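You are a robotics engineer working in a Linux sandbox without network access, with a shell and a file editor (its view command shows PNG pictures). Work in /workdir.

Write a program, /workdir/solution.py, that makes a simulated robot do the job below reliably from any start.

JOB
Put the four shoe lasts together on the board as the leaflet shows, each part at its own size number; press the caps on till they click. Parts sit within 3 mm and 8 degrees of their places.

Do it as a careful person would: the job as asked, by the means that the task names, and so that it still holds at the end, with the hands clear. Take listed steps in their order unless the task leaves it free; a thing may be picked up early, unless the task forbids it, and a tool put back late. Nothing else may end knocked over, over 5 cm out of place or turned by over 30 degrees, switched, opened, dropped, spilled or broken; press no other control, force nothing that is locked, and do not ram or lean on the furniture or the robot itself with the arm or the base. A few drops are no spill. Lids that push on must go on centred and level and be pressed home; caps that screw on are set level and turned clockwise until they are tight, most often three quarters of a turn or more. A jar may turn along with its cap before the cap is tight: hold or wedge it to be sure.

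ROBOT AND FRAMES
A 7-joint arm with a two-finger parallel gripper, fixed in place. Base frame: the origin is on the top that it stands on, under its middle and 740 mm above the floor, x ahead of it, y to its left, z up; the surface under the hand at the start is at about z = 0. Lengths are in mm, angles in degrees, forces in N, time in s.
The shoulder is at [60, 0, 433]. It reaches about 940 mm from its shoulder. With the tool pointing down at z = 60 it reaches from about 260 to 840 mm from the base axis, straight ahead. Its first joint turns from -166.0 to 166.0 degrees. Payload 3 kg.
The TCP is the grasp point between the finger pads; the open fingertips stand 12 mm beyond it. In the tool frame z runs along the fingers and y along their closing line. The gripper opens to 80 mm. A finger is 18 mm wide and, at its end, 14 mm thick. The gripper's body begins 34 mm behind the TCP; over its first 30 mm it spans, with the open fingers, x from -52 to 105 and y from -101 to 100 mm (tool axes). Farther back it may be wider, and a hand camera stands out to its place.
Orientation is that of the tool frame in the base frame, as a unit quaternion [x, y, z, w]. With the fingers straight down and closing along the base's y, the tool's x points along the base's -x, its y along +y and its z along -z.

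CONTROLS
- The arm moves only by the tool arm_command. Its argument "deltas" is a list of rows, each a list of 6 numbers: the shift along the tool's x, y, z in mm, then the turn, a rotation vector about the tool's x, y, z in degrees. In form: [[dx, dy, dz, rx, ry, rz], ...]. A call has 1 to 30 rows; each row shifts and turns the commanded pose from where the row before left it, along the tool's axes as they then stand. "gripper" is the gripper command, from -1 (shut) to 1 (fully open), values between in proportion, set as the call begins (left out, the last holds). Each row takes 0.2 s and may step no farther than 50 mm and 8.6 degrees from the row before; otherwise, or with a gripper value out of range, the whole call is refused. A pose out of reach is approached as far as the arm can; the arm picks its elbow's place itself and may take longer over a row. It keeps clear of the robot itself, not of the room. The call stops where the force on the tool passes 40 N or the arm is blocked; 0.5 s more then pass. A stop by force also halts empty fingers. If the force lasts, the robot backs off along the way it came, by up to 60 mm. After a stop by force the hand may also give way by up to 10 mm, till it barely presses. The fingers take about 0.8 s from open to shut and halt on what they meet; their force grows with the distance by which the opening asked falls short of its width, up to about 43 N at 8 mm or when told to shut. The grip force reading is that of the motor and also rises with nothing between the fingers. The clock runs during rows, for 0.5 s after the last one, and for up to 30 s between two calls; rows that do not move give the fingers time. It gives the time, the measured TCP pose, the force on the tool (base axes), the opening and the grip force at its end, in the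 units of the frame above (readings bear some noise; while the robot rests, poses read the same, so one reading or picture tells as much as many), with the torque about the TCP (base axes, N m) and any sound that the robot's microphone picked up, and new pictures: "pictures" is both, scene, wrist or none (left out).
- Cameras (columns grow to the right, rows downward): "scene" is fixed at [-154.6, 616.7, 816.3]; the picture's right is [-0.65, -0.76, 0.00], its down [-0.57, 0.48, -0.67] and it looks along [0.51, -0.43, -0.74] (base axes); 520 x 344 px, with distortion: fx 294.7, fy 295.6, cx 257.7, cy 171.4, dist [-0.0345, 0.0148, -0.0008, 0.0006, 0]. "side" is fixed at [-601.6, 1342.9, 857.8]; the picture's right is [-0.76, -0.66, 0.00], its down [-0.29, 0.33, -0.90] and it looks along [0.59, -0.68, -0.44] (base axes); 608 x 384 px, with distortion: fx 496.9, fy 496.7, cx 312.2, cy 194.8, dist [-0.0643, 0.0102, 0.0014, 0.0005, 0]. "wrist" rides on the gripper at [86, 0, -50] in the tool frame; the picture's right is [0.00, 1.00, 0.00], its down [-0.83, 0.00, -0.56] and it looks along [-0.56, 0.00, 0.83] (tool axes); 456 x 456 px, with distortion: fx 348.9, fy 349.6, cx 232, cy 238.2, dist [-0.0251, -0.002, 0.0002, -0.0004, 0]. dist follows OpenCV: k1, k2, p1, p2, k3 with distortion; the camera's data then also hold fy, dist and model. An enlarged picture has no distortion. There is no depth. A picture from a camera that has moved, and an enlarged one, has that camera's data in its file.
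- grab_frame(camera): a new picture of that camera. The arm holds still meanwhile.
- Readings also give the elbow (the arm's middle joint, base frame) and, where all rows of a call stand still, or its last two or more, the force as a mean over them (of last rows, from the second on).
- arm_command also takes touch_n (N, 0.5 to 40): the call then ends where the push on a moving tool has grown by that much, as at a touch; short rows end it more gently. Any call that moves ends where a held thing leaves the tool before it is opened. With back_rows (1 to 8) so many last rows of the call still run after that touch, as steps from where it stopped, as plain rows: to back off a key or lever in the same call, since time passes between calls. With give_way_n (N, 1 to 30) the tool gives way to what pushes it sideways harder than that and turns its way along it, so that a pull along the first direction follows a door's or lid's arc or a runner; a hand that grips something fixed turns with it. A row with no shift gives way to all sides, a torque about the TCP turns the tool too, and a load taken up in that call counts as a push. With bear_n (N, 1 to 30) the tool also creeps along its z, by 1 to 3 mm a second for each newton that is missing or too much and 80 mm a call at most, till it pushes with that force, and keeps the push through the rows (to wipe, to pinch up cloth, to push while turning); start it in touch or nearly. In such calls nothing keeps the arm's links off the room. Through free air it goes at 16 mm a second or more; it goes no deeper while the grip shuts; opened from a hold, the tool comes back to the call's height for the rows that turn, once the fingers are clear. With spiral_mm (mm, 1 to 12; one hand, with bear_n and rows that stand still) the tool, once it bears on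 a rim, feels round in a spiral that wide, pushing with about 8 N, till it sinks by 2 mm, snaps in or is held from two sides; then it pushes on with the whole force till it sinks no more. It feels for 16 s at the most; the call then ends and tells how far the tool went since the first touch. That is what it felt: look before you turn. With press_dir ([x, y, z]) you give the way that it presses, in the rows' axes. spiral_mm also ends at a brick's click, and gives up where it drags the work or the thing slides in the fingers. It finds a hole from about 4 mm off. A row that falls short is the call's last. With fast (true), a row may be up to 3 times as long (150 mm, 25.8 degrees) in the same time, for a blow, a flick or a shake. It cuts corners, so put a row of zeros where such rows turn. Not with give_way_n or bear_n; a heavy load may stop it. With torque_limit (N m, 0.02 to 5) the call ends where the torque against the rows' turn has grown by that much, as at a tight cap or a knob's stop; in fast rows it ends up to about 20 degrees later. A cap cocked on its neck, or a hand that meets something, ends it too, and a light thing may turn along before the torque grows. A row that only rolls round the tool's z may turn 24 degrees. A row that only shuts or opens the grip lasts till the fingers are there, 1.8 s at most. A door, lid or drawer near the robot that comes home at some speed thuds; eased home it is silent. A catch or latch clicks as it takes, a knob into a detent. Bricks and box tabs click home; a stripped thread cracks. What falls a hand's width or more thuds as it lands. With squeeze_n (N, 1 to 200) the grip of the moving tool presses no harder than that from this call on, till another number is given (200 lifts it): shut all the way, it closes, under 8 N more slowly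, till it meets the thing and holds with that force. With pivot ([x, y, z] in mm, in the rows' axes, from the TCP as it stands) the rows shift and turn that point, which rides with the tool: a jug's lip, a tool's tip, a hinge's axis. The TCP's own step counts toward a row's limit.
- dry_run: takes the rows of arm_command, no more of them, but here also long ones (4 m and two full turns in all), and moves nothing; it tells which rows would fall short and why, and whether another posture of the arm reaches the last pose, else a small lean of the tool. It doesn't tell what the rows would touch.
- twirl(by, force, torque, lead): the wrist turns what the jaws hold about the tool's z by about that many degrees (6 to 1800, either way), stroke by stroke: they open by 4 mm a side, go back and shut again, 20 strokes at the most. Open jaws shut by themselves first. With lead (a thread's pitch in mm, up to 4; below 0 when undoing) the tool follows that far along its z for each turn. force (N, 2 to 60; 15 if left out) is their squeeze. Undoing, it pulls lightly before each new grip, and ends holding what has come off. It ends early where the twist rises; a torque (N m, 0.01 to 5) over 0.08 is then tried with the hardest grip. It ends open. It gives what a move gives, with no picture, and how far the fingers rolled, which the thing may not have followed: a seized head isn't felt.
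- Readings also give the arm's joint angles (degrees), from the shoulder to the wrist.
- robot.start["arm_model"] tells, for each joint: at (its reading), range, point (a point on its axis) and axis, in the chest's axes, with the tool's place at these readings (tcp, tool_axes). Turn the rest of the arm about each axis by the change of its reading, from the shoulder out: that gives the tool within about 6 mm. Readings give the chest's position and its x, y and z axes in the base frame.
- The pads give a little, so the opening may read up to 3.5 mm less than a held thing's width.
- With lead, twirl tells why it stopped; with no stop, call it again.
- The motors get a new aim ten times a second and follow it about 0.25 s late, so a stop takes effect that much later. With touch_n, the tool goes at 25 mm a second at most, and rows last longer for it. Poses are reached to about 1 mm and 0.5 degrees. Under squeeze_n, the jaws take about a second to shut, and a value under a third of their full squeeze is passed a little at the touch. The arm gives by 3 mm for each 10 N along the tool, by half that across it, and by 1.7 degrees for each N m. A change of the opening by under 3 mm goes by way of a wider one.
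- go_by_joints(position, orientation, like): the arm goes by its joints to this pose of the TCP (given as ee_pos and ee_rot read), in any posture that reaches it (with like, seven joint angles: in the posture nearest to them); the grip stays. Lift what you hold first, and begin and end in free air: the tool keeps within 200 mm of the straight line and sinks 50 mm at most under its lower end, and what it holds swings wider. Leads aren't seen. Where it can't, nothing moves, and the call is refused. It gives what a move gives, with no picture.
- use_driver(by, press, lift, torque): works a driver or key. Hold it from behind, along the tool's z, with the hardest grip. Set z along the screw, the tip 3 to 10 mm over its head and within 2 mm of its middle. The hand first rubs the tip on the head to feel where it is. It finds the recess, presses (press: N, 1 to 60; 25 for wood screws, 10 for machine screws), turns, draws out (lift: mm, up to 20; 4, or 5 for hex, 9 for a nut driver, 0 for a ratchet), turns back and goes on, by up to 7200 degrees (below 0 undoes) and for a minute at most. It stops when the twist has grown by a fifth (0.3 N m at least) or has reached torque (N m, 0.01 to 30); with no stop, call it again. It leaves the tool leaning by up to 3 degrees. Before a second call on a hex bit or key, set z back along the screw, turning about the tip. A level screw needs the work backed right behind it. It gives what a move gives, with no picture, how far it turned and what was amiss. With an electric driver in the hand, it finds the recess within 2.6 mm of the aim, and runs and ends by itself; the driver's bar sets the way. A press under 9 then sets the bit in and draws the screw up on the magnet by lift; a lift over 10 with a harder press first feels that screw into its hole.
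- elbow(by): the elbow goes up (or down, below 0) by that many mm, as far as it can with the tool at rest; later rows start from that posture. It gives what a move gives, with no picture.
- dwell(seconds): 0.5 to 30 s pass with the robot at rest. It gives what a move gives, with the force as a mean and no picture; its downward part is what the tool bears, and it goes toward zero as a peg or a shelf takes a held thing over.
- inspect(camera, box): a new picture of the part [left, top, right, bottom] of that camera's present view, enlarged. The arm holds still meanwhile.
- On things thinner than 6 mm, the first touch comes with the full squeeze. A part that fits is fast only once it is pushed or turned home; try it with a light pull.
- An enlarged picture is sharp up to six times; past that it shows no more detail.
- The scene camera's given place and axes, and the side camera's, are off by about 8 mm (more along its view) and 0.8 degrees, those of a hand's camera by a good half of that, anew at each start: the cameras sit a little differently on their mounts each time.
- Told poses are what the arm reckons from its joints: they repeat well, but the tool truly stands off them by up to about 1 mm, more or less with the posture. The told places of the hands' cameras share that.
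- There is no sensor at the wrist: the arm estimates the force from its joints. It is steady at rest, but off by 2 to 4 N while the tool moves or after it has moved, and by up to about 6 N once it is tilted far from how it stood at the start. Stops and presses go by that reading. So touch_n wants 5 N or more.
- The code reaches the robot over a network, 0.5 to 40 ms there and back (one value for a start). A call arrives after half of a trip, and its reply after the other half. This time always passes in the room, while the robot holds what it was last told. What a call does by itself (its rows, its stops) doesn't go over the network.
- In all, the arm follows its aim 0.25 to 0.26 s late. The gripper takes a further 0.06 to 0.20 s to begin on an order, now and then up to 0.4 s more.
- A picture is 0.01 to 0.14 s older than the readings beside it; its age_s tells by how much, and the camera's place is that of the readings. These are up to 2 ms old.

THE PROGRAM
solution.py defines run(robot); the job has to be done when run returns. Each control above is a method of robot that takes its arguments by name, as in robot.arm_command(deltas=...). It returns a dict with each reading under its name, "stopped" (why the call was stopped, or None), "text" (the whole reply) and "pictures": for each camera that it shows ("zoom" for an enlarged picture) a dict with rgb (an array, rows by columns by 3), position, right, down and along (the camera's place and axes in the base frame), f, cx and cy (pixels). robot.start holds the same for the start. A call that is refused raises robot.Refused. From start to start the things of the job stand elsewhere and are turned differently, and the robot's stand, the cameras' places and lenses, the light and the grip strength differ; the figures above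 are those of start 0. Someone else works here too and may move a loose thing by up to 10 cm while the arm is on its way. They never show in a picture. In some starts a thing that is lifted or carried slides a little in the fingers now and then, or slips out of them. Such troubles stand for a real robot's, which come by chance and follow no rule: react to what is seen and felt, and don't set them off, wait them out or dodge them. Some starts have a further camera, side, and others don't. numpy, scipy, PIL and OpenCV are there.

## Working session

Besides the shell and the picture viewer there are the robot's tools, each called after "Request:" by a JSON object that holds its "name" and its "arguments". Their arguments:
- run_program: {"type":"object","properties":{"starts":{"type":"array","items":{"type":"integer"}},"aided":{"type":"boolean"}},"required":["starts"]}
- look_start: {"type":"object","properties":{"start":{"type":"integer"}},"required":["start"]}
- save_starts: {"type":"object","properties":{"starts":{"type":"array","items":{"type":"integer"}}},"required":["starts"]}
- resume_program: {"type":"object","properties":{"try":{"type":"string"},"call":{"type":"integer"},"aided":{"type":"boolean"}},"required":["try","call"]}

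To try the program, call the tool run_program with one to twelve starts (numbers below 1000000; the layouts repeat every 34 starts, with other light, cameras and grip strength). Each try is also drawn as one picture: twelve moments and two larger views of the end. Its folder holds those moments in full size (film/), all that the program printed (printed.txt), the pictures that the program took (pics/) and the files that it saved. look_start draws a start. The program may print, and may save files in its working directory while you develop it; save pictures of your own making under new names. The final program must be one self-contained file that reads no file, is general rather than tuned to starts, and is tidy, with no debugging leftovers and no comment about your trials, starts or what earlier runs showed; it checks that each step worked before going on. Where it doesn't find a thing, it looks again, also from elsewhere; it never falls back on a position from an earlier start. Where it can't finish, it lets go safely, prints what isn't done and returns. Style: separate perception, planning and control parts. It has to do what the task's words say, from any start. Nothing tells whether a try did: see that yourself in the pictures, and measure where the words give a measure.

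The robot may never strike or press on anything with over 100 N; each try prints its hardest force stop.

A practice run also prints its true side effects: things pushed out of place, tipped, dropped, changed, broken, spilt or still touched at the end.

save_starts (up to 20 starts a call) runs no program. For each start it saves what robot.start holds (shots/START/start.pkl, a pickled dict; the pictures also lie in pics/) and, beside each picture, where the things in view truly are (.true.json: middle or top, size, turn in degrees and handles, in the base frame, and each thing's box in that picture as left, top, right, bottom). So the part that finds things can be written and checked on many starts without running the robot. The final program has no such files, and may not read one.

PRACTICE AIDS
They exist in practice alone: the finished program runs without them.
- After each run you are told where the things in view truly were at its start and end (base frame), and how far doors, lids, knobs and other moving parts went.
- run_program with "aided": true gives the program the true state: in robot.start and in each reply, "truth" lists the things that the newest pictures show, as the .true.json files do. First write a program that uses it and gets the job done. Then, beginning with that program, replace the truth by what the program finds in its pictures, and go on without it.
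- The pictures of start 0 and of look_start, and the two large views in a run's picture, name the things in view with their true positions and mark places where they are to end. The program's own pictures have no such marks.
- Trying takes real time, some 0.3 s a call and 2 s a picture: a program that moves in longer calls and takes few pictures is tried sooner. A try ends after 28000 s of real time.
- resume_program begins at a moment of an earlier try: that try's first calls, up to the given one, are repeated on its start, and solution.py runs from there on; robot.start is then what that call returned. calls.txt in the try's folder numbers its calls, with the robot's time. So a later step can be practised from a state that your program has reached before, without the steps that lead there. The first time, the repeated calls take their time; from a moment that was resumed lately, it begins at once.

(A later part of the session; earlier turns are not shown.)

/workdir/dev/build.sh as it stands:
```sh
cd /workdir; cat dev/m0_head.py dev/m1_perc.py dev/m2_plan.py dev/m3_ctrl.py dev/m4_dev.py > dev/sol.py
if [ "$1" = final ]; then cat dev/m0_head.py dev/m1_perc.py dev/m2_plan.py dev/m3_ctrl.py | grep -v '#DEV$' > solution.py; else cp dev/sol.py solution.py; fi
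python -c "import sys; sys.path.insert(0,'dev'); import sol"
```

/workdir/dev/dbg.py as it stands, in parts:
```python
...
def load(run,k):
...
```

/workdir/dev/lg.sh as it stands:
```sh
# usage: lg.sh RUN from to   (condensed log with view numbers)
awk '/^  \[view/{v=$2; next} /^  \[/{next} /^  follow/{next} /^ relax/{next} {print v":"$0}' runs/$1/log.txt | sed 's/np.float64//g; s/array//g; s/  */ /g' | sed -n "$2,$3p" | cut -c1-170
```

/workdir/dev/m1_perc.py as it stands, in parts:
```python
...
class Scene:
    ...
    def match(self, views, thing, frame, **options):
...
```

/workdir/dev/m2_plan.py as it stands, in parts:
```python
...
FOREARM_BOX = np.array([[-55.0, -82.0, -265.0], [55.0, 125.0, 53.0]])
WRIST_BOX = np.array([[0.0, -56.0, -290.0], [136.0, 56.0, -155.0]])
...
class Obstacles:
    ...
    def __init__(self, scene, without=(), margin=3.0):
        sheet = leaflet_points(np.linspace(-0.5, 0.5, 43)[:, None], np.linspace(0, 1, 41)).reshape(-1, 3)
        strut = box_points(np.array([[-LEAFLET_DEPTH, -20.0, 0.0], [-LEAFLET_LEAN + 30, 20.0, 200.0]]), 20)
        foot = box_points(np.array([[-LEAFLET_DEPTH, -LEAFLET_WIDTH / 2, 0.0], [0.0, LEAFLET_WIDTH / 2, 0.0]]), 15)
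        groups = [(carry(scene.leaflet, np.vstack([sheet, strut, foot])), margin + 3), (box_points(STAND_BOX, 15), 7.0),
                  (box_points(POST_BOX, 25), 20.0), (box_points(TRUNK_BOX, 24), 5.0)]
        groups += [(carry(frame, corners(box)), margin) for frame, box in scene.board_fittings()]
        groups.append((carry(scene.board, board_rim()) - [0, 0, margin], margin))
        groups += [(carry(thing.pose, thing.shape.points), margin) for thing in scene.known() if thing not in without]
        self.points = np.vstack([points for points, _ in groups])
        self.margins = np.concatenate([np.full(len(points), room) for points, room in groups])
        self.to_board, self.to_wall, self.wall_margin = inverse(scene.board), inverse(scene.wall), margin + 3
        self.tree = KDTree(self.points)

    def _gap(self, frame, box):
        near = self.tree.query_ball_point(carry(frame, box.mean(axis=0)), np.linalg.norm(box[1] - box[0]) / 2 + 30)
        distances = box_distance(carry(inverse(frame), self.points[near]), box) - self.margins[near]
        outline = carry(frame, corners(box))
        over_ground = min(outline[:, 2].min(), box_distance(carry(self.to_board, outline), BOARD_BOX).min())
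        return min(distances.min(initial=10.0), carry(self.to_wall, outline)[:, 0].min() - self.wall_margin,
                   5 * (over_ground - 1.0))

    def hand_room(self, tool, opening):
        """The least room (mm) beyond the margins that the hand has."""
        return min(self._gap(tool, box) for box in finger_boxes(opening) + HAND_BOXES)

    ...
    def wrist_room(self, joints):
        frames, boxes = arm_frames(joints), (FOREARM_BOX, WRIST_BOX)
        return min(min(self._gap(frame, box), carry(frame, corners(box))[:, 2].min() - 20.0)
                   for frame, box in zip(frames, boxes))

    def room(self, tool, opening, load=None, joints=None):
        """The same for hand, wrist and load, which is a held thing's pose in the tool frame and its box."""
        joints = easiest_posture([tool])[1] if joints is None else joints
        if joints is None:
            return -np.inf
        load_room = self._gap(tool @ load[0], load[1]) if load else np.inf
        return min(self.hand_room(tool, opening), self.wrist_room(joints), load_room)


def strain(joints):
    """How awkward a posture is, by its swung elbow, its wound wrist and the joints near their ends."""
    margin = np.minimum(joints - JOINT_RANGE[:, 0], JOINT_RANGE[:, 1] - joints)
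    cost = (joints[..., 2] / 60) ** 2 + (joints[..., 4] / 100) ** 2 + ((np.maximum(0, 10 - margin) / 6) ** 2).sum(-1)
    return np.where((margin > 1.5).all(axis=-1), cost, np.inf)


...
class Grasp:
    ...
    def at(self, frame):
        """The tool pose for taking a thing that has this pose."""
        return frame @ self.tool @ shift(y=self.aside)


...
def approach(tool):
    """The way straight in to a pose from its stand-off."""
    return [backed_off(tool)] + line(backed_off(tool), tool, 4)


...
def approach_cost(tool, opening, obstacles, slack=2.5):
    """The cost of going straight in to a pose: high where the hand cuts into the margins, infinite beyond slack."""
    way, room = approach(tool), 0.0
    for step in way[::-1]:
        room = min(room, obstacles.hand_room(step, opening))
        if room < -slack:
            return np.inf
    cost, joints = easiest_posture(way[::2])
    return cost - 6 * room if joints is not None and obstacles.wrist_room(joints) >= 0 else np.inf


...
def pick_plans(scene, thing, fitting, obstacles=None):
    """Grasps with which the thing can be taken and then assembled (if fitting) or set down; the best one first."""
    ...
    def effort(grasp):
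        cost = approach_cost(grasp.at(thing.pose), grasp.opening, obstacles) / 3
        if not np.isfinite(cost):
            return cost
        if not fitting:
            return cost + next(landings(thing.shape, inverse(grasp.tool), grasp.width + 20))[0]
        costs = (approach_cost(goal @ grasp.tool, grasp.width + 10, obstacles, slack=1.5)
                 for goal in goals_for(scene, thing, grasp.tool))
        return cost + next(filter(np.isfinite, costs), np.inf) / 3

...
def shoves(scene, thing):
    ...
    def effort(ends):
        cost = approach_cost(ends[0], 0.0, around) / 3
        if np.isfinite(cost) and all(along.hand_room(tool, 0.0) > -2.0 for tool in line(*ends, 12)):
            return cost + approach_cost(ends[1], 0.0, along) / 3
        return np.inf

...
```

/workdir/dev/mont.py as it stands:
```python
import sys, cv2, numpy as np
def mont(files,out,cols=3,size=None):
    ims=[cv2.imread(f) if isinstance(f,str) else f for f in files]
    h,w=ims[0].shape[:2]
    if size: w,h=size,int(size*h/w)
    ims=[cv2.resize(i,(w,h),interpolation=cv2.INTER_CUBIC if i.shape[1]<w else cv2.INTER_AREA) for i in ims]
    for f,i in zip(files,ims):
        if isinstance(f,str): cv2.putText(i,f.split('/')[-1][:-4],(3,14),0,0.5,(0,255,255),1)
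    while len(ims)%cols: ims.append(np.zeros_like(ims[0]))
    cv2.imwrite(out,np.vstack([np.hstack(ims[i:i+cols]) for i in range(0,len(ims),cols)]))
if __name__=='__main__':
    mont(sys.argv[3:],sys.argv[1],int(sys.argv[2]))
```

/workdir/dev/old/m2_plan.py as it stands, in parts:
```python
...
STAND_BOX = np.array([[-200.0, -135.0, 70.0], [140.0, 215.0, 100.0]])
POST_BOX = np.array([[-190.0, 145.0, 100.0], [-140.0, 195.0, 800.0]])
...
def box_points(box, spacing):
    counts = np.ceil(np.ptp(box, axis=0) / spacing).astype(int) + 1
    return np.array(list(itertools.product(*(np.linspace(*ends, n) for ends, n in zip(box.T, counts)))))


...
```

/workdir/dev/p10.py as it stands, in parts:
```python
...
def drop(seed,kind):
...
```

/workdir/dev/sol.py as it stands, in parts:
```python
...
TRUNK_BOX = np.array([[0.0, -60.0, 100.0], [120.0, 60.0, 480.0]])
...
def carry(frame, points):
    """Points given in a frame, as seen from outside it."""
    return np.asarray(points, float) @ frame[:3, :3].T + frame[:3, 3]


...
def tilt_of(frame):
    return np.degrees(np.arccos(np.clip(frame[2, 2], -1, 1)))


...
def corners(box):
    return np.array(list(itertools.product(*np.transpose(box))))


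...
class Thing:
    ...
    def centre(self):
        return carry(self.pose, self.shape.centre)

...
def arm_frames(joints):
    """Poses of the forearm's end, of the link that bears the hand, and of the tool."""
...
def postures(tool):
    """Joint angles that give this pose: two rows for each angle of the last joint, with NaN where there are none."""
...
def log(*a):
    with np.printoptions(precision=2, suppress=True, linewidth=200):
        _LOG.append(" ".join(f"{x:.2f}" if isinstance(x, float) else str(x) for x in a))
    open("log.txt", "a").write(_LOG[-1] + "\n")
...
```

```bash
cd /workdir && sed -n '138,158p;238,266p;436,450p' runs/021_start41/log.txt | cut -c1-260; grep -n "40 N" runs/021_start41/calls.txt | head; head -5 runs/021_start41/calls.txt
```

```text
  [predict 2 [  9.  35.  22. 120. -26.  29. -71.] [  8.  36.  23. 120. -28.  29. -70.] True
take heel 23 [558.68 279.93  -0.  ] tilt 0.00 cost 0.70 lean 0.00 t 227.30
  [view 42 t=227.3]
 hover [ 0.02  0.14 -0.    0.   -0.    0.9 ] 0.97 0.86 [  7.6  35.8  23.  120.  -28.4  29.2 -69.5]
  [view 43 t=233.2]
 at grasp [ 0.06 -0.52 -0.    0.    0.   -0.37] 0.82 0.74 [ 0.15 -0.3  -0.47 -0.24  0.06  0.16]
 width 36.50 38.62 38.60
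  [predict 5 [ 10.  11.   2. 165.  -4.   4.  16.] [ 11.  11.   1. 165.   0.   4.  12.] True
  [view 44 t=240.6]
 in hand [-0.77 -0.77 -0.64 -0.18  0.62 -0.38] 0.96 0.32 36.50
  [view 45 t=241.8]
 in hand [ 0.18 -0.22  0.33  0.03 -0.35 -0.09] 0.98 0.48 36.50
 board [-0.45 -0.94  0.    0.    0.   -0.04] [ 13.   26.    0.1 160.6   0.5  -6.2  12.3]
 STOP [ 13.  33.   0. 158.   1. -11.  12.] [388.2, 75.8, 53.9] [0.4, 1.2, -1.4] 36.50 stopped in row 2: the force on the tool passed its limit at 40 N (the 
  [view 46 t=244.8]
 in hand [-0.15 -0.03 -0.09  0.04  0.55  0.04] 0.92 0.58 36.50
 seated [-0.03  0.43 -0.39  0.01  0.79 -0.11] [0.4, 1.2, -1.4]
 down [-0.26 -0.99  0.12  0.    0.36 -0.09] [-0.1, 0.9, -0.3]
  [view 47 t=248.3]
  follow heel 23 [-0.36 -0.04 -0.    0.    0.    0.52] 0.97 0.86
 confirm heel 23 True [-0.84 -0.98 -0.    0.    0.    0.48] 1.50
 width 45.10 46.38 38.50
  [predict 2 [ 96.  38. -63. 169. -50. -31. -89.] [ 97.  40. -64. 168. -51. -32. -88.] True
  [view 74 t=374.8]
 in hand [-0.22  1.32  0.55  0.15  0.87 -0.69] 0.92 0.44 45.10
  [view 75 t=375.8]
 in hand [ 0.03  0.18 -0.03 -0.02 -0.1  -0.07] 0.94 0.47 45.10
  follow heel 21 [-0.22  1.6  -0.    0.   -0.    0.07] 0.95 1.00
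  [view 76 t=377.6]
  [view 77 t=379.3]
  [view 78 t=380.3]
  [view 79 t=381.4]
 in hand [-0.05 -0.    0.11 -0.08  0.23 -0.04] 0.94 0.45 45.10
 entry [ 0.79  0.79 -7.02 -0.11  0.42  0.06] [1.5, 0.5, 1.0] askew [-0.    0.37  0.    0.   -0.    0.61]
 STOP [  55.   42.  -17.  162.   -4.  -33. -135.] [339.3, 168.9, 50.9] [0.5, -0.2, -0.1] 45.10 egrees)
joints allow a turn about the tool's z of: [270.0, -80.0]
ches
 STOP [  55.   43.  -17.  162.   -4.  -34. -134.] [339.3, 168.7, 47.2] [1.0, -0.6, -0.1] 45.10 egrees)
joints allow a turn about the tool's z of: [270.0, -80.0]
ches
 down [-0.13 -0.96  7.53  0.07 -0.22  0.19] [1.0, -0.6, -0.1]
 STOP [  56.   43.  -17.  161.   -3.  -33. -134.] [339.2, 167.7, 44.8] [0.5, -0.5, -0.4] 45.10 egrees)
joints allow a turn about the tool's z of: [270.0, -80.0]
ches
 down [-0.02  0.43  5.14  0.59 -0.22 -0.22] [0.5, -0.5, -0.4]
  [view 80 t=387.6]
  follow heel 21 [ 0.6  -0.47  0.   -0.   -0.   -0.37] 0.98 0.73
  follow forepart 21 [-0.85 -0.25 -0.   -0.   -0.   -0.87] 0.99 0.72
 confirm forepart 21 True [-1.45 -0.01 -0.   -0.   -0.   -0.87] 1.61
  [predict 6 [  95.   45.  -43.  124.   32.   28. -102.] [  98.   48.  -45.  123.   37.   30. -106.] True
 hover [ 0.38 -0.64 -0.    0.    0.   -0.  ] 0.69 1.00 [ 42.8  25.9   9.1 144.1 -20.9  10.8 -58.4]
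  [view 128 t=664.9]
 at grasp [-0.01 -0.23 -0.   -0.   -0.    0.  ] 0.84 1.00 [-0.02  0.2  -0.05 -0.19  0.26  0.12]
 width 19.10 20.00 39.10
  [predict 2 [ -2.  15. -10. 160.  24.   6. -35.] [ -4.  15.  -8. 160.  23.   6. -35.] True
  [view 129 t=672.8]
 in hand [ 0.85 -1.04 -1.44  0.46  0.39 -0.  ] 0.66 0.49 18.90
 seat [-0.69 -0.77 -0.   -0.   -0.    0.  ] 0.95 1.00
 STOP [-12.  24.   0. 157.  26.  -0. -37.] [404.2, -107.3, 95.5] [-0.6, 1.3, -1.0] 18.90 stopped in row 1: the force on the tool passed its limit at 40 N (the 
 pressed [ 1.21 -1.03  1.42 -0.13  0.2  -0.13] [-0.6, 1.3, -1.0] heard: snap
  [view 130 t=678.8]
  follow heel 27 [ 0.07 -0.74 -0.    0.    0.   -0.41] 0.98 0.44
  follow cap 27 [ 0.51  0.16 -0.    0.    0.   -0.  ] 0.97 1.00
 confirm cap 27 True [ 0.28 -0.11 -0.   -0.   -0.   50.41] 0.30
  [predict 9 [ 23.  -4.   6. 159.   1.  40.  -0.] [ 32.  -4.  -3. 159.  -1.  40.   1.] True
1 1.5 s arm_command
2 5.1 s arm_command
3 5.1 s grab_frame
4 7.1 s arm_command
5 7.1 s grab_frame
```

```bash
cd /workdir && sh dev/lg.sh 021_start37 1 600 | grep -A22 "search cap 27" | grep -v "WRIST" | tail -42 | cut -c1-190; echo ---; sh dev/lg.sh 021_start44 1 600 | grep -B6 -A6 "TROUBLE" | cut -c1-190; echo ---;  sh dev/lg.sh 021_start58 1 600 | grep -B12 -A16 "does not sit" | cut -c1-190
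```

```text
191: width 19.30 20.00 28.90
191: STOP [ 30. 30. -50. 165. -48. -30. 46.] [394.8, -70.8, 136.6] [2.0, 1.4, -0.6] 0.00 stopped in row 15: the held thing left the tool; the commanded pose is
191:TROUBLE cap 27: the arm stopped: stopped in row 15: the held thing left the tool; the commanded pose is now the measured one
193:search cap 27 [394.8 -70.8 0. ] False [418.71 60.85 5.5 ]
196: identify cap 27 0.72 ((0.0), ([417.99, 59.51, -0. ]))
196:take cap 27 [417.99 59.51 -0. ] tilt 0.00 cost 1.50 lean 15.00 t 1046.90
197: hover [-0.67 -0.3 -0. -0. 0. -0. ] 0.76 1.00 [ 51.7 31.7 -40.7 166.1 -29.2 -28.1 55.8]
197: STOP [ 30. 42. -16. 159. -6. -33. 35.] [407.0, 61.0, 51.4] [1.6, 2.2, -0.7] 40.00 oulder); short by 37.0 mm and 0.0 degrees)
197:joints allow a turn about t
197:TROUBLE cap 27: the arm stopped: out of reach
198: DRY [ 38.5 20.5 -21.7 170.6 -0.4 -22.7 29.2] 3 [416.11 59.42 16.12] would fall short: row 3 (row 3: joint 6 at its end (1 is at the shoulder); short by 35.0 mm and 0
198: DRY [ 38.5 20.5 -21.7 170.6 -0.4 -22.7 29.2] 3 [416.11 59.42 16.12] would fall short: row 3 (row 3: joint 6 at its end (1 is at the shoulder); short by 35.0 mm and 0
198:take cap 27 [417.44 59.19 -0. ] tilt 0.00 cost 1.54 lean 5.00 t 1056.50
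199: hover [ 0.1 0.17 -0. -0. -0. 0. ] 0.83 1.00 [ 18.2 20.6 -10.2 162.5 -13.8 -8. 32.7]
200: at grasp [-1.55 0.01 -0. -0. 0. 0. ] 0.63 1.00 [ 0.57 -0.13 0.17 -0.22 0.23 0.08]
200: width 19.30 19.98 28.60
201: in hand [ 0.53 -0.1 0.24 0.27 1.54 0. ] 0.91 0.51 19.30
201: set down cap 27 [333.97 350.66 1.89] 142.00 tilt 0.00 lean 6.56
201: STOP [ 20. 49. 18. 131. -63. 7. -37.] [334.8, 350.5, 14.4] [1.1, -0.2, -1.6] 19.30 stopped in row 2: the force on the tool changed by as much as was aske
202:search cap 27 [333.97 350.66 7.39] False [332.32 352.3 5.5 ]
205: identify cap 27 0.67 ((0.0), ([333.15, 351.49, -0. ]))
205:take cap 25 [ 334.33 -348.97 -0. ] tilt 0.00 cost 0.00 lean 0.00 t 1099.20
206: hover [-0.08 -0.31 -0. 0. -0. 0. ] 0.95 1.00 [ -39.6 25.7 -8. 144.2 20.2 10.8 -107. ]
207: at grasp [-0.36 -0.44 -0. -0. 0. 0. ] 0.87 1.00 [-0.66 0.19 0.4 -0.28 -0.03 0.11]
207: width 19.30 20.00 28.50
208: in hand [ 0.22 0.18 -0.36 -0.9 1.08 0. ] 0.83 0.47 19.30
208: seat [ 0.28 -1.37 -0. -0. 0. -0. ] 0.94 1.00
208: pressed [ 0.04 1.41 -1.58 0.09 -0.33 -0.14] [-3.1, 3.1, 23.5] heard: snap
209: confirm cap 25 True [ -0.41 0.16 -0. -0. -0. 141.17] 0.44
209:take cap 27 [333.15 351.49 -0. ] tilt 0.00 cost 0.00 lean 0.00 t 1127.20
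210: hover [-0.66 -0.7 -0. -0. -0. -0. ] 0.83 1.00 [ 38.4 25.6 9.6 144.1 -21.8 11.4 38.5]
211: at grasp [-0.54 -0.11 -0. -0. 0. -0. ] 0.83 1.00 [ 0.53 0.01 0.24 0.13 -0. -0.07]
211: width 19.30 20.00 28.80
212: in hand [-0.98 -0.57 -1.56 -0.18 0.3 0. ] 0.77 0.50 19.30
212: seat [-0.86 -1.87 -0. -0. 0. 0. ] 0.93 1.00
212: pressed [-0.3 -0.25 -1.11 -0.28 0.25 0.35] [-5.6, 5.6, 28.4] heard: snap
213: confirm cap 27 True [ 0.91 -0.03 -0. -0. -0. 151.14] 0.91
214: confirm heel 21 True [ 0.99 0.71 -0. -0. -0. -0.16] 1.27
214: confirm forepart 21 True [-1. 0.3 0. -0. -0. 0.3] 1.12
214: confirm cap 21 True [ 0.08 0.33 -0. 0. -0. 121.42] 0.34
214: SWING [-17.4 2.1 42.2 152.1 -1.7 56.7 1.1] [ 3.04 -0.93 21.94 157.8 -0.68 38.58 0.3 ] [-17. -1. 42.1 157.7 0. 38.8 0. ] None 79.90
215: confirm heel 23 True [ 1.5 0.58 -0. 0. 0. -0.15] 1.64
---
80: STOP [ -51. 40. 26. 151. -128. 18. -82.] [333.6, -9.9, 45.0] [1.5, 0.7, -2.5] 52.50 stopped in row 2: the force on the tool changed by as much as was aske
80: down [ 0.88 0.55 1.03 -0.27 0.09 -0.16] [1.5, 0.7, -2.5]
81: confirm forepart 27 True [ 0.68 0.11 -0. -0. -0. 0.85] 1.15
81:take cap 21 [178.67 592.49 0. ] tilt 0.00 cost 0.00 lean 0.00 t 333.40
82: hover [ 1.44 -0.18 -0. -0. -0. -0. ] 0.95 1.00 [ 62. 41.6 15.8 111.8 -22. 29.7 -156.4]
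83: at grasp [0. 0. 0. 0. 0. 0.] 0.00 1.00 [-0.27 -0.09 -0.5 0.21 0.36 -0.2 ]
83:TROUBLE cap 21: it is not between the fingers
84:take cap 23 [ 256.62 -313.81 0. ] tilt 0.00 cost 0.00 lean 0.00 t 347.30
85: hover [-0.67 0.09 -0. 0. 0. 0. ] 0.91 1.00 [ -56.2 19. -1.1 158.3 2.1 2.7 -189.4]
86: at grasp [ 0.24 -0.86 -0. 0. -0. 0. ] 0.64 1.00 [ 0.75 -0.29 0.47 0.25 0.01 -0.11]
86: width 18.90 20.00 41.20
87: in hand [ 0.05 -0.1 -0.49 -0.66 -0.55 -0. ] 0.74 0.48 18.90
87: seat [-2.92 -2.5 -0. -0. -0. -0. ] 0.86 1.00
--
88: WRIST no [ 101. -210.59 14.2 ] [ 10 10 10 10 10 10 10 10 10 10 9 -10 0 0 -1 -5 10 10 10]
88: WRIST no [ 101. -210.59 14.2 ] [10 10 10 10 10 10 10 10 10 10 10 10 10 10 10 10 10 10 -6 10 10 10]
88:take cap 25 [ 101. -210.59 -0. ] tilt 0.00 cost 0.00 lean 0.00 t 374.70
89: hover [-1.31 -0.56 -0. 0. -0. -0. ] 0.95 1.00 [-126.8 35.6 57. 173.9 64.6 -32.6 -196.1]
89: STOP [ -80. 40. 0. 172. 0. -33. -140.] [99.3, -211.6, 45.4] [1.9, -0.4, -0.2] 39.90 houlder); short by 31.0 mm and 0.0 degrees)
89:joints allow a turn about 
89:TROUBLE cap 25: the arm stopped: out of reach
90: WRIST no [546.93 384.03 14.2 ] [10 10 10 10 10 10 10 10 10 10 10 10 10 10 10 10 10 10 10 10 10 10 10 10 10 10 10 10 -5]
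90: WRIST no [546.93 384.03 14.2 ] [ 10 10 10 10 10 10 10 10 10 10 10 10 10 10 10 10 10 10 10 10 10 10 10 10 10 10 10 10 10 10 10 10 10 10 7 -14]
90:take cap 27 [546.93 384.03 -0. ] tilt 0.00 cost 0.00 lean 0.00 t 390.90
91: hover [-0.07 0.02 -0. -0. -0. -0. ] 0.78 1.00 [ 51.7 42.8 -13.1 108.2 17. 31.2 57.2]
92: at grasp [-0.3 1.13 -0. 0. 0. -0. ] 0.78 1.00 [ 0.11 0.61 -0.35 -0.49 0.26 -0.06]
92: width 18.90 20.00 40.80
---
65: in hand [-0.7 0.01 0.75 0.09 1.85 0.02] 0.91 0.45 48.60
69: in hand [-0.04 -0.01 0.1 0.05 1.09 0.02] 0.91 0.46 48.60
69: entry [ 1.62 0.54 -6.99 -0.01 0.86 0.01] [0.4, 1.2, 0.4] askew [-0.01 -0.64 -0. 0. 0. -0.9 ]
69: STOP [ -53. 26. -8. 164. -24. -6. -169.] [229.0, -249.2, 80.0] [-3.9, 0.5, 1.1] 48.60 stopped in row 2: the force on the tool changed by as much as was aske
69: STOP [ -53. 26. -8. 163. -25. -6. -169.] [229.4, -249.3, 79.6] [-4.0, 1.5, 1.7] 48.60 stopped in row 1: the force on the tool changed by as much as was aske
69: down [ 0.29 -1.27 34.18 0.27 -0.29 -1.12] [-4.0, 1.5, 1.7]
69: STOP [ -54. 26. -8. 163. -25. -6. -169.] [229.5, -249.3, 78.2] [-4.3, 2.8, 3.4] 48.60 stopped in row 1: the force on the tool changed by as much as was aske
69: down [ 0.3 -1.38 32.72 0.21 -0.44 -1.12] [-4.3, 2.8, 3.4]
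70: confirm forepart 25 False [-2.17 -0.28 0. 0. 0. 0. ] 2.19
71: confirm forepart 25 False [ 3.01 4.88 0. 0. -0. -4.67] 2.87
72: confirm forepart 25 False [ 2.55 1.16 0. 0. -0. -2.78] 2.74
73: confirm forepart 25 False [ 4.06 5.44 0. 0. -0. -4.02] 4.32
73:TROUBLE forepart 25: it does not sit at its place
75:search forepart 25 [ 203.33 -224.77 42.4 ] False [ 208.68 -225.38 25. ]
78: identify forepart 25 [0.52 0.95 0.52] 11.12 [ 241.62 -262.63 48.77]
78: WRIST no [ 217.52 -235.78 58.1 ] [10 -8 10 10 10 10 10]
78: DRY [ -28.8 -7.4 -21.6 168. -8.6 19.2 -205.5] 9 [ 217.52 -235.78 58.1 ] would fall short: row 6, 7, 9 (row 6: joint 4, 7 at its end (1 is at the shoulder); short by 2
78: WRIST no [ 214.97 -232.8 59.28] [10 -5 1 10 10 10]
78: WRIST no [ 214.97 -232.8 59.28] [10 10 10 10 -8 10 10 10]
78: WRIST no [ 212.71 -230.29 57.83] [10 9 10 10 8 -7]
78: WRIST no [ 212.71 -230.29 57.83] [10 10 10 10 10 1 2 -7]
78: WRIST no [ 218.1 -236.68 54.17] [10 -6 -3 10 10 10 10]
78: DRY [ -28.8 -7.4 -21.6 168. -8.6 19.2 -205.5] 9 [ 218.1 -236.68 54.17] would fall short: row 6, 7, 8, 9 (row 6: joint 4, 6, 7 at its end (1 is at the shoulder); short
78: WRIST no [ 213.17 -230.33 66.16] [10 10 10 10 10 10 10 10 10 10 10 10 10 10 10 10 10 8 3 -1 -5 -9 -9 10 10 10 10 10 10]
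78:take forepart 25 [ 241.62 -262.63 48.77] tilt 11.12 cost 2.15 lean 1.67 t 341.10
79: hover [-0.46 0.91 -0.15 -0.35 0.05 -0.13] 0.99 0.81 [ 37.6 6.8 -77.4 173.6 46.8 7.2 -39.8]
80: at grasp [ 0.09 0.23 0.44 -0.12 0.38 -0.02] 0.95 0.64 [-0. -0.57 0.35 0.07 -0.07 -0.07]
80: width 53.20 53.46 41.90
81: in hand [-0.2 0.31 6.57 0.38 12.56 0.29] 0.56 0.34 51.60
```

```bash
cd /workdir && export OMP_NUM_THREADS=1 OPENBLAS_NUM_THREADS=1 && python dev/dbg.py 021_start58 64 65 68 69 70 76; grep -n -A32 "view 63 t" runs/021_start58/log.txt | cut -c1-200
```

```text
190:  [view 63 t=286.6]
191-  [view 64 t=287.7]
192- in hand [-1.89  0.09  3.81  0.11  4.56 -0.03] 0.87 0.38 48.60
193- entry [-2.42 -0.02 -3.95  0.3   4.26  0.22] [-1.8, -0.4, -0.1] askew [-0.   -0.1  -0.    0.    0.   -0.14]
194-  [view 65 t=289.6]
195- in hand [-0.7   0.01  0.75  0.09  1.85  0.02] 0.91 0.45 48.60
196-  follow heel 25 [-0.66 -0.07 -0.   -0.    0.   -0.76] 0.95 0.55
197-  [view 66 t=290.5]
198-  [view 67 t=291.5]
199-  [view 68 t=292.4]
200-  [view 69 t=293.5]
201- in hand [-0.04 -0.01  0.1   0.05  1.09  0.02] 0.91 0.46 48.60
202- entry [ 1.62  0.54 -6.99 -0.01  0.86  0.01] [0.4, 1.2, 0.4] askew [-0.01 -0.64 -0.    0.    0.   -0.9 ]
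203- STOP [ -53.   26.   -8.  164.  -24.   -6. -169.] [229.0, -249.2, 80.0] [-3.9, 0.5, 1.1] 48.60 stopped in row 2: the force on the tool changed by as much as was aske
204- STOP [ -53.   26.   -8.  163.  -25.   -6. -169.] [229.4, -249.3, 79.6] [-4.0, 1.5, 1.7] 48.60 stopped in row 1: the force on the tool changed by as much as was aske
205- down [ 0.29 -1.27 34.18  0.27 -0.29 -1.12] [-4.0, 1.5, 1.7]
206- STOP [ -54.   26.   -8.  163.  -25.   -6. -169.] [229.5, -249.3, 78.2] [-4.3, 2.8, 3.4] 48.60 stopped in row 1: the force on the tool changed by as much as was aske
207- down [ 0.3  -1.38 32.72  0.21 -0.44 -1.12] [-4.3, 2.8, 3.4]
208-  [view 70 t=300.6]
209-  follow heel 25 [ 2.16 -0.39 -0.    0.    0.   -1.  ] 0.90 0.57
210-  follow forepart 25 [11.98  3.5   0.   -0.    0.   -9.1 ] 0.43 0.78
211- confirm forepart 25 False [-2.17 -0.28  0.    0.    0.    0.  ] 2.19
212-  [predict 60 [-128.   14.   68.  152.  -17.   54.   13.] [-68.   5.  11. 153.  -1.  52.   1.] True
213-  [view 71 t=308.2]
214-  follow heel 25 [ 1.51  0.89  0.   -0.    0.    0.92] 0.97 0.69
215-  follow forepart 25 [ 6.7   5.35  0.    0.   -0.   -4.67] 0.64 0.76
216- confirm forepart 25 False [ 3.01  4.88  0.    0.   -0.   -4.67] 2.87
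217-  [predict 87 [ 28.  -5. -71. 163. -42.  46. -18.] [-57.  -2.  16. 163. -36.  43. -23.] True
218-  [view 72 t=310.8]
219-  follow heel 25 [-0.86  0.93 -0.    0.    0.   -0.52] 0.89 0.77
220-  follow forepart 25 [-1.1  -2.5   0.    0.   -0.    1.89] 0.57 0.71
221- confirm forepart 25 False [ 2.55  1.16  0.    0.   -0.   -2.78] 2.74
222-  [predict 83 [-150.   -8.   80.  162.   45.   48.   16.] [-69.  -2.  -3. 163.  36.  43.  23.] True
```

View /workdir/pics/a.png

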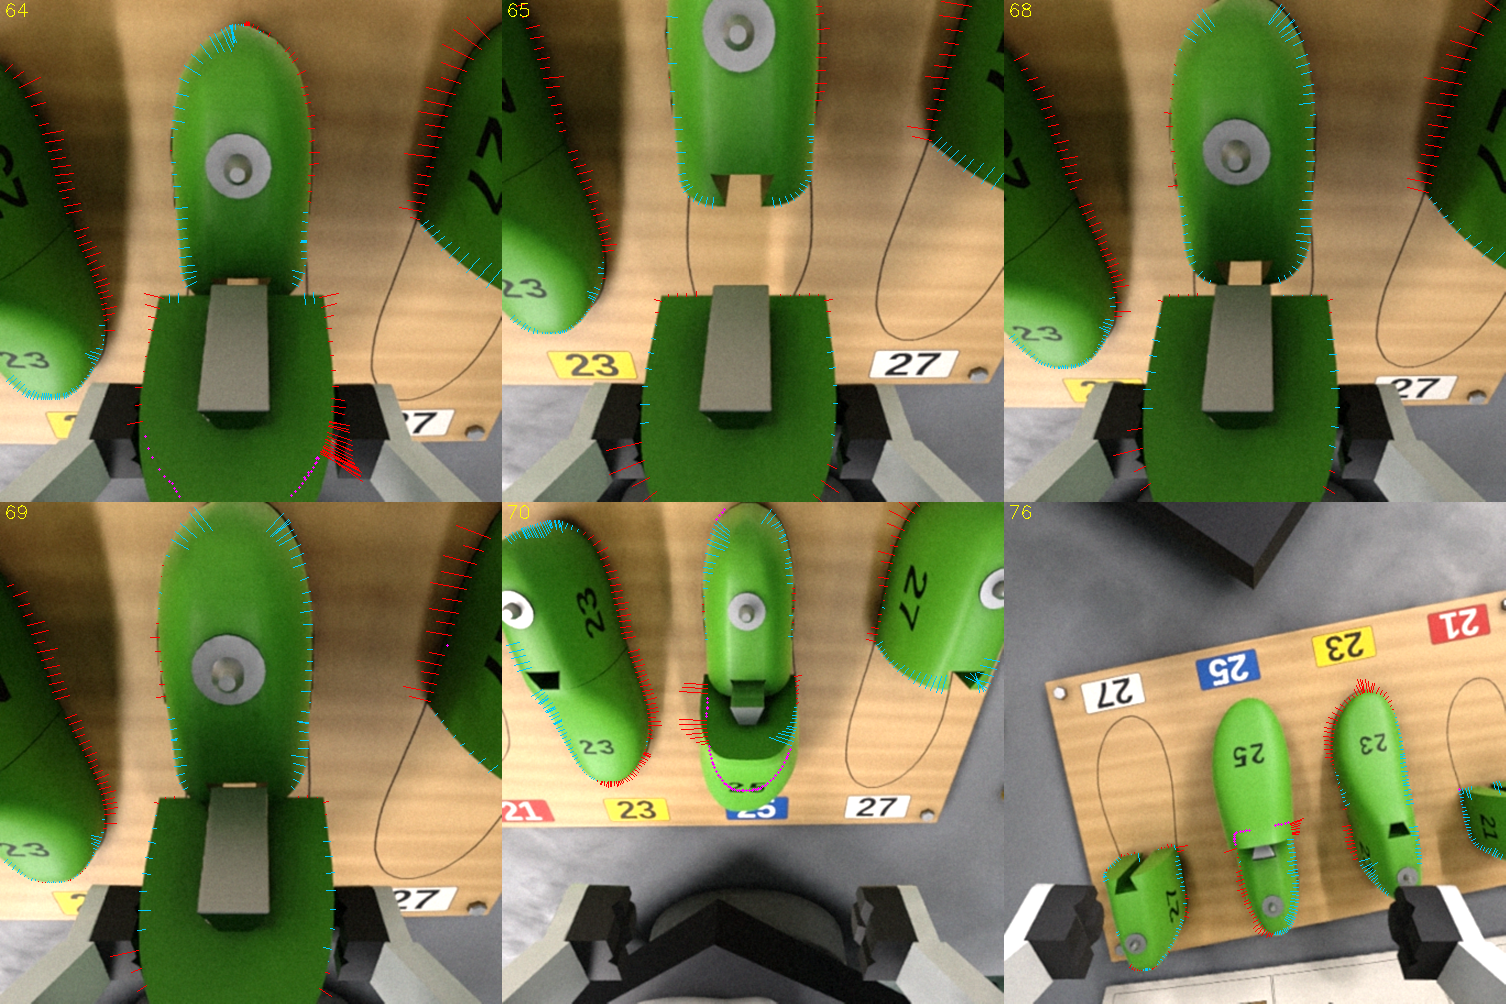

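```bash
cd /workdir && python - <<'E'
import glob,re,numpy as np
n=0;first=0;tries=[]
for f in sorted(glob.glob('runs/01[6-9]_*/log.txt')+glob.glob('runs/02*_*/log.txt')):
    L=[l for l in open(f).read().splitlines() if re.match(r' (entry|down|confirm|in hand|seated)|take',l)]
    i=0
    for k,l in enumerate(L):
        if l.startswith('take'): seg=[l]
        else: seg.append(l)
        if l.startswith(' confirm') and not seg[-2].startswith(' confirm') and any(s.startswith(' entry') for s in seg):
            num=lambda s:np.array(re.findall(r'\[([^\]]*)\]',s)[0].split(),float)
            e=[num(s) for s in seg if s.startswith(' entry')]; d=[num(s)[2] for s in seg if s.startswith(' down')]
            n+=1; first+=len(e)==1
            if len(e)>1 or d[-1]>2 or 'False' in l: print(f[5:-8],seg[0][5:16],'lean',seg[0].split('lean')[1][:4],'entries',[(x[0].round(1).item(),x[2].round(1).item(),x[4].round(1).item()) for x in e],'down',d,l.split()[3])
print(n,first)
E
```

```text
Traceback (most recent call last):
  File "<stdin>", line 13, in <module>
IndexError: list index out of range
```

```bash
cd /workdir && cat > dev/s1.py <<'E'
import glob,re,sys,numpy as np
n=0;first=0
for f in sorted(sum((glob.glob(f'runs/{p}_*/log.txt') for p in sys.argv[1:]),[])):
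    L=[l for l in open(f).read().splitlines() if re.match(r' (entry|down|confirm|in hand|seated)|take',l)]
    for k,l in enumerate(L):
        if l.startswith('take'): seg=[l]
        else: seg.append(l)
        if l.startswith(' confirm') and seg[-2].startswith(' down') and any(s.startswith(' entry') for s in seg):
            num=lambda s:np.array(re.findall(r'\[([^\]]*)\]',s)[0].split(),float)
            e=[num(s) for s in seg if s.startswith(' entry')]; d=[num(s)[2].item() for s in seg if s.startswith(' down')]
            n+=1; first+=len(e)==1
            if len(e)>1 or d[-1]>2 or 'False' in l: print(f[5:-8],seg[0][5:16],'lean',seg[0].split('lean')[1][:4],'entries',[(x[0].round(1).item(),x[2].round(1).item(),x[4].round(1).item()) for x in e],'down',d,l.split()[3])
print(n,first)
E
python dev/s1.py '01[6-9]' '02*'
```

```text
018_start18 forepart 25 lean  0.0 entries [(-0.0, -7.6, 0.1)] down [2.72, 3.83] False
018_start18 forepart 27 lean  0.0 entries [(0.4, -7.8, 0.0)] down [6.76, 8.4] False
018_start18 forepart 27 lean  0.0 entries [(-0.1, -7.4, 0.4)] down [3.23, 3.98] True
018_start2 forepart 23 lean  0.0 entries [(0.5, -6.9, 0.2)] down [3.66, 4.07] True
018_start2 forepart 25 lean  0.0 entries [(0.5, -7.1, 0.0)] down [3.31, 4.18] True
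018_start2 forepart 27 lean  0.0 entries [(0.4, -7.8, -0.1)] down [3.85, 4.18] True
018_start22 forepart 27 lean  0.0 entries [(0.7, -7.6, -0.1)] down [2.04, 3.83] True
018_start22 forepart 21 lean  15. entries [(-0.3, -7.4, 0.2)] down [14.68, 11.03] True
018_start22 forepart 23 lean  0.0 entries [(0.3, -7.0, -0.1)] down [2.21, 2.68] True
018_start27 forepart 25 lean  15. entries [(-0.8, -1.5, 6.3), (1.3, -7.9, 0.2)] down [0.45] True
018_start29 forepart 23 lean  0.0 entries [(1.9, -11.7, -2.4)] down [29.9, 3.18] True
018_start29 forepart 25 lean  0.0 entries [(0.9, -7.6, -0.2)] down [3.85, 3.86] True
018_start29 forepart 27 lean  0.0 entries [(-1.0, -3.5, 2.7), (0.5, -4.4, 1.7), (0.7, -4.4, 0.4), (-0.5, -3.5, 0.7), (-1.6, -3.2, 0.7), (1.8, -7.7, 0.4)] down [2.18, 2.08] True
018_start7 forepart 25 lean  0.0 entries [(0.6, -7.3, 0.1)] down [4.18, 5.69] True
018_start7 forepart 27 lean  0.0 entries [(-0.1, -8.1, -0.0)] down [3.55, 5.57] True
019_start22 forepart 25 lean  15. entries [(-0.2, -7.0, 0.6)] down [2.13, 2.18] True
020_start14 forepart 23 lean  0.0 entries [(0.7, -7.1, 0.2)] down [-0.98] False
020_start8 forepart 25 lean  0.0 entries [(0.1, -8.5, -0.3)] down [0.66] False
021_start37 forepart 27 lean  15. entries [(-0.1, -7.3, 0.4)] down [2.34, 2.09] True
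021_start41 forepart 21 lean  15. entries [(0.8, -7.0, 0.4)] down [7.53, 5.14] True
021_start44 forepart 23 lean  0.0 entries [(-0.6, -3.0, 3.2), (0.9, -7.3, 0.2)] down [1.86] True
021_start48 forepart 21 lean  0.0 entries [(-0.1, -7.7, -0.1)] down [-0.06] False
021_start58 forepart 25 lean  0.0 entries [(-2.4, -4.0, 4.3), (1.6, -7.0, 0.9)] down [34.18, 32.72] False
021_start58 forepart 27 lean  0.0 entries [(-1.4, -3.7, 3.1), (0.4, -4.4, 2.1), (0.4, -4.0, 0.8), (0.3, -4.0, 0.6), (-0.2, -3.9, 0.2), (2.1, -7.7, -0.1)] down [0.76] False
021_start58 forepart 21 lean  0.0 entries [(0.3, -7.8, 0.3)] down [-0.19] False
85 80
```

```bash
cd /workdir && export OMP_NUM_THREADS=1 OPENBLAS_NUM_THREADS=1 && python - <<'E'
p='dev/m2_plan.py'; s=open(p).read()
s=s.replace('''        groups = [(carry(scene.leaflet, np.vstack([sheet, strut, foot])), margin + 3), (box_points(STAND_BOX, 15), 7.0),
                  (box_points(POST_BOX, 25), 20.0), (box_points(TRUNK_BOX, 24), 5.0)]
''','''        trunk = box_points(TRUNK_BOX, 24)
        groups = [(trunk, 5.0), (box_points(STAND_BOX, 15), 7.0), (box_points(POST_BOX, 25), 20.0),
                  (carry(scene.leaflet, np.vstack([sheet, strut, foot])), margin + 3)]
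''')
s=s.replace('''        self.to_board, self.to_wall,''','''        self.arm_margins = np.r_[np.full(len(trunk), -np.inf), self.margins[len(trunk):]]
        self.to_board, self.to_wall,''')
s=s.replace('''    def _gap(self, frame, box):''','''    def _gap(self, frame, box, margins):''')
s=s.replace("box) - self.margins[near]","box) - margins[near]")
s=s.replace("self._gap(tool, box) for box in finger_boxes","self._gap(tool, box, self.margins) for box in finger_boxes")
s=s.replace('''        frames, boxes = arm_frames(joints), (FOREARM_BOX, WRIST_BOX)
        return min(min(self._gap(frame, box), carry(frame, corners(box))[:, 2].min() - 20.0)
''','''        """The least room of forearm and wrist, which the robot keeps off its own trunk by itself."""
        frames, boxes = arm_frames(joints), (FOREARM_BOX, WRIST_BOX)
        return min(min(self._gap(frame, box, self.arm_margins), carry(frame, corners(box))[:, 2].min() - 20.0)
''')
s=s.replace("self._gap(tool @ load[0], load[1]) if","self._gap(tool @ load[0], load[1], self.margins) if")
s=s.replace("return cost - 6 * room if joints","return 0.6 * cost - 2 * room if joints")
s=s.replace("grasp.opening, obstacles) / 3","grasp.opening, obstacles)").replace("np.inf) / 3","np.inf)").replace("around) / 3","around)").replace("along) / 3","along)")
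open(p,'w').write(s)
E
grep -n "/ 3$\|) / 3" dev/m2_plan.py; sh dev/build.sh; cat > dev/p12.py <<'E'
from p10 import *
def natural(tool):
    o=np.array([postures(t) for t in approach(tool)[::2]]); c=np.where(np.abs(o[...,4])<90,strain(o),np.inf)
    return np.isfinite(c.min(axis=1)).all()
kind=sys.argv[1]; n=0; only=[]; first=0
for seed in range(int(sys.argv[2]),int(sys.argv[3])):
    s,sc,th=drop(seed,kind); n+=1; got=False
    for k,g in enumerate(itertools.chain(itertools.islice(pick_plans(sc,th,True),8),itertools.islice(pick_plans(sc,th,False),8))):
        got=True
        if natural(g.at(th.pose)): break
        first+=k==0
    else:
        if got: only.append((seed,th.centre[:2].round().tolist(),round(tilt_of(th.pose))))
print(kind,n,'first needs flip',first,'only flipped',only)
E
cd dev; (cd ..; timeout 500 python dev/p12.py heel 0 150 > /tmp/h.txt 2>&1) & (cd ..; timeout 500 python dev/p12.py forepart 0 150 > /tmp/f.txt 2>&1); wait; cat /tmp/h.txt /tmp/f.txt
```

```text
291:                grasp.cost += cost + abs(pitch) / 30 + 3 * abs(across[2]) + (room < 20)
heel 150 first needs flip 12 only flipped [(60, [294.0, 407.0], 95), (107, [77.0, -217.0], 95), (127, [317.0, 64.0], 95)]
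```

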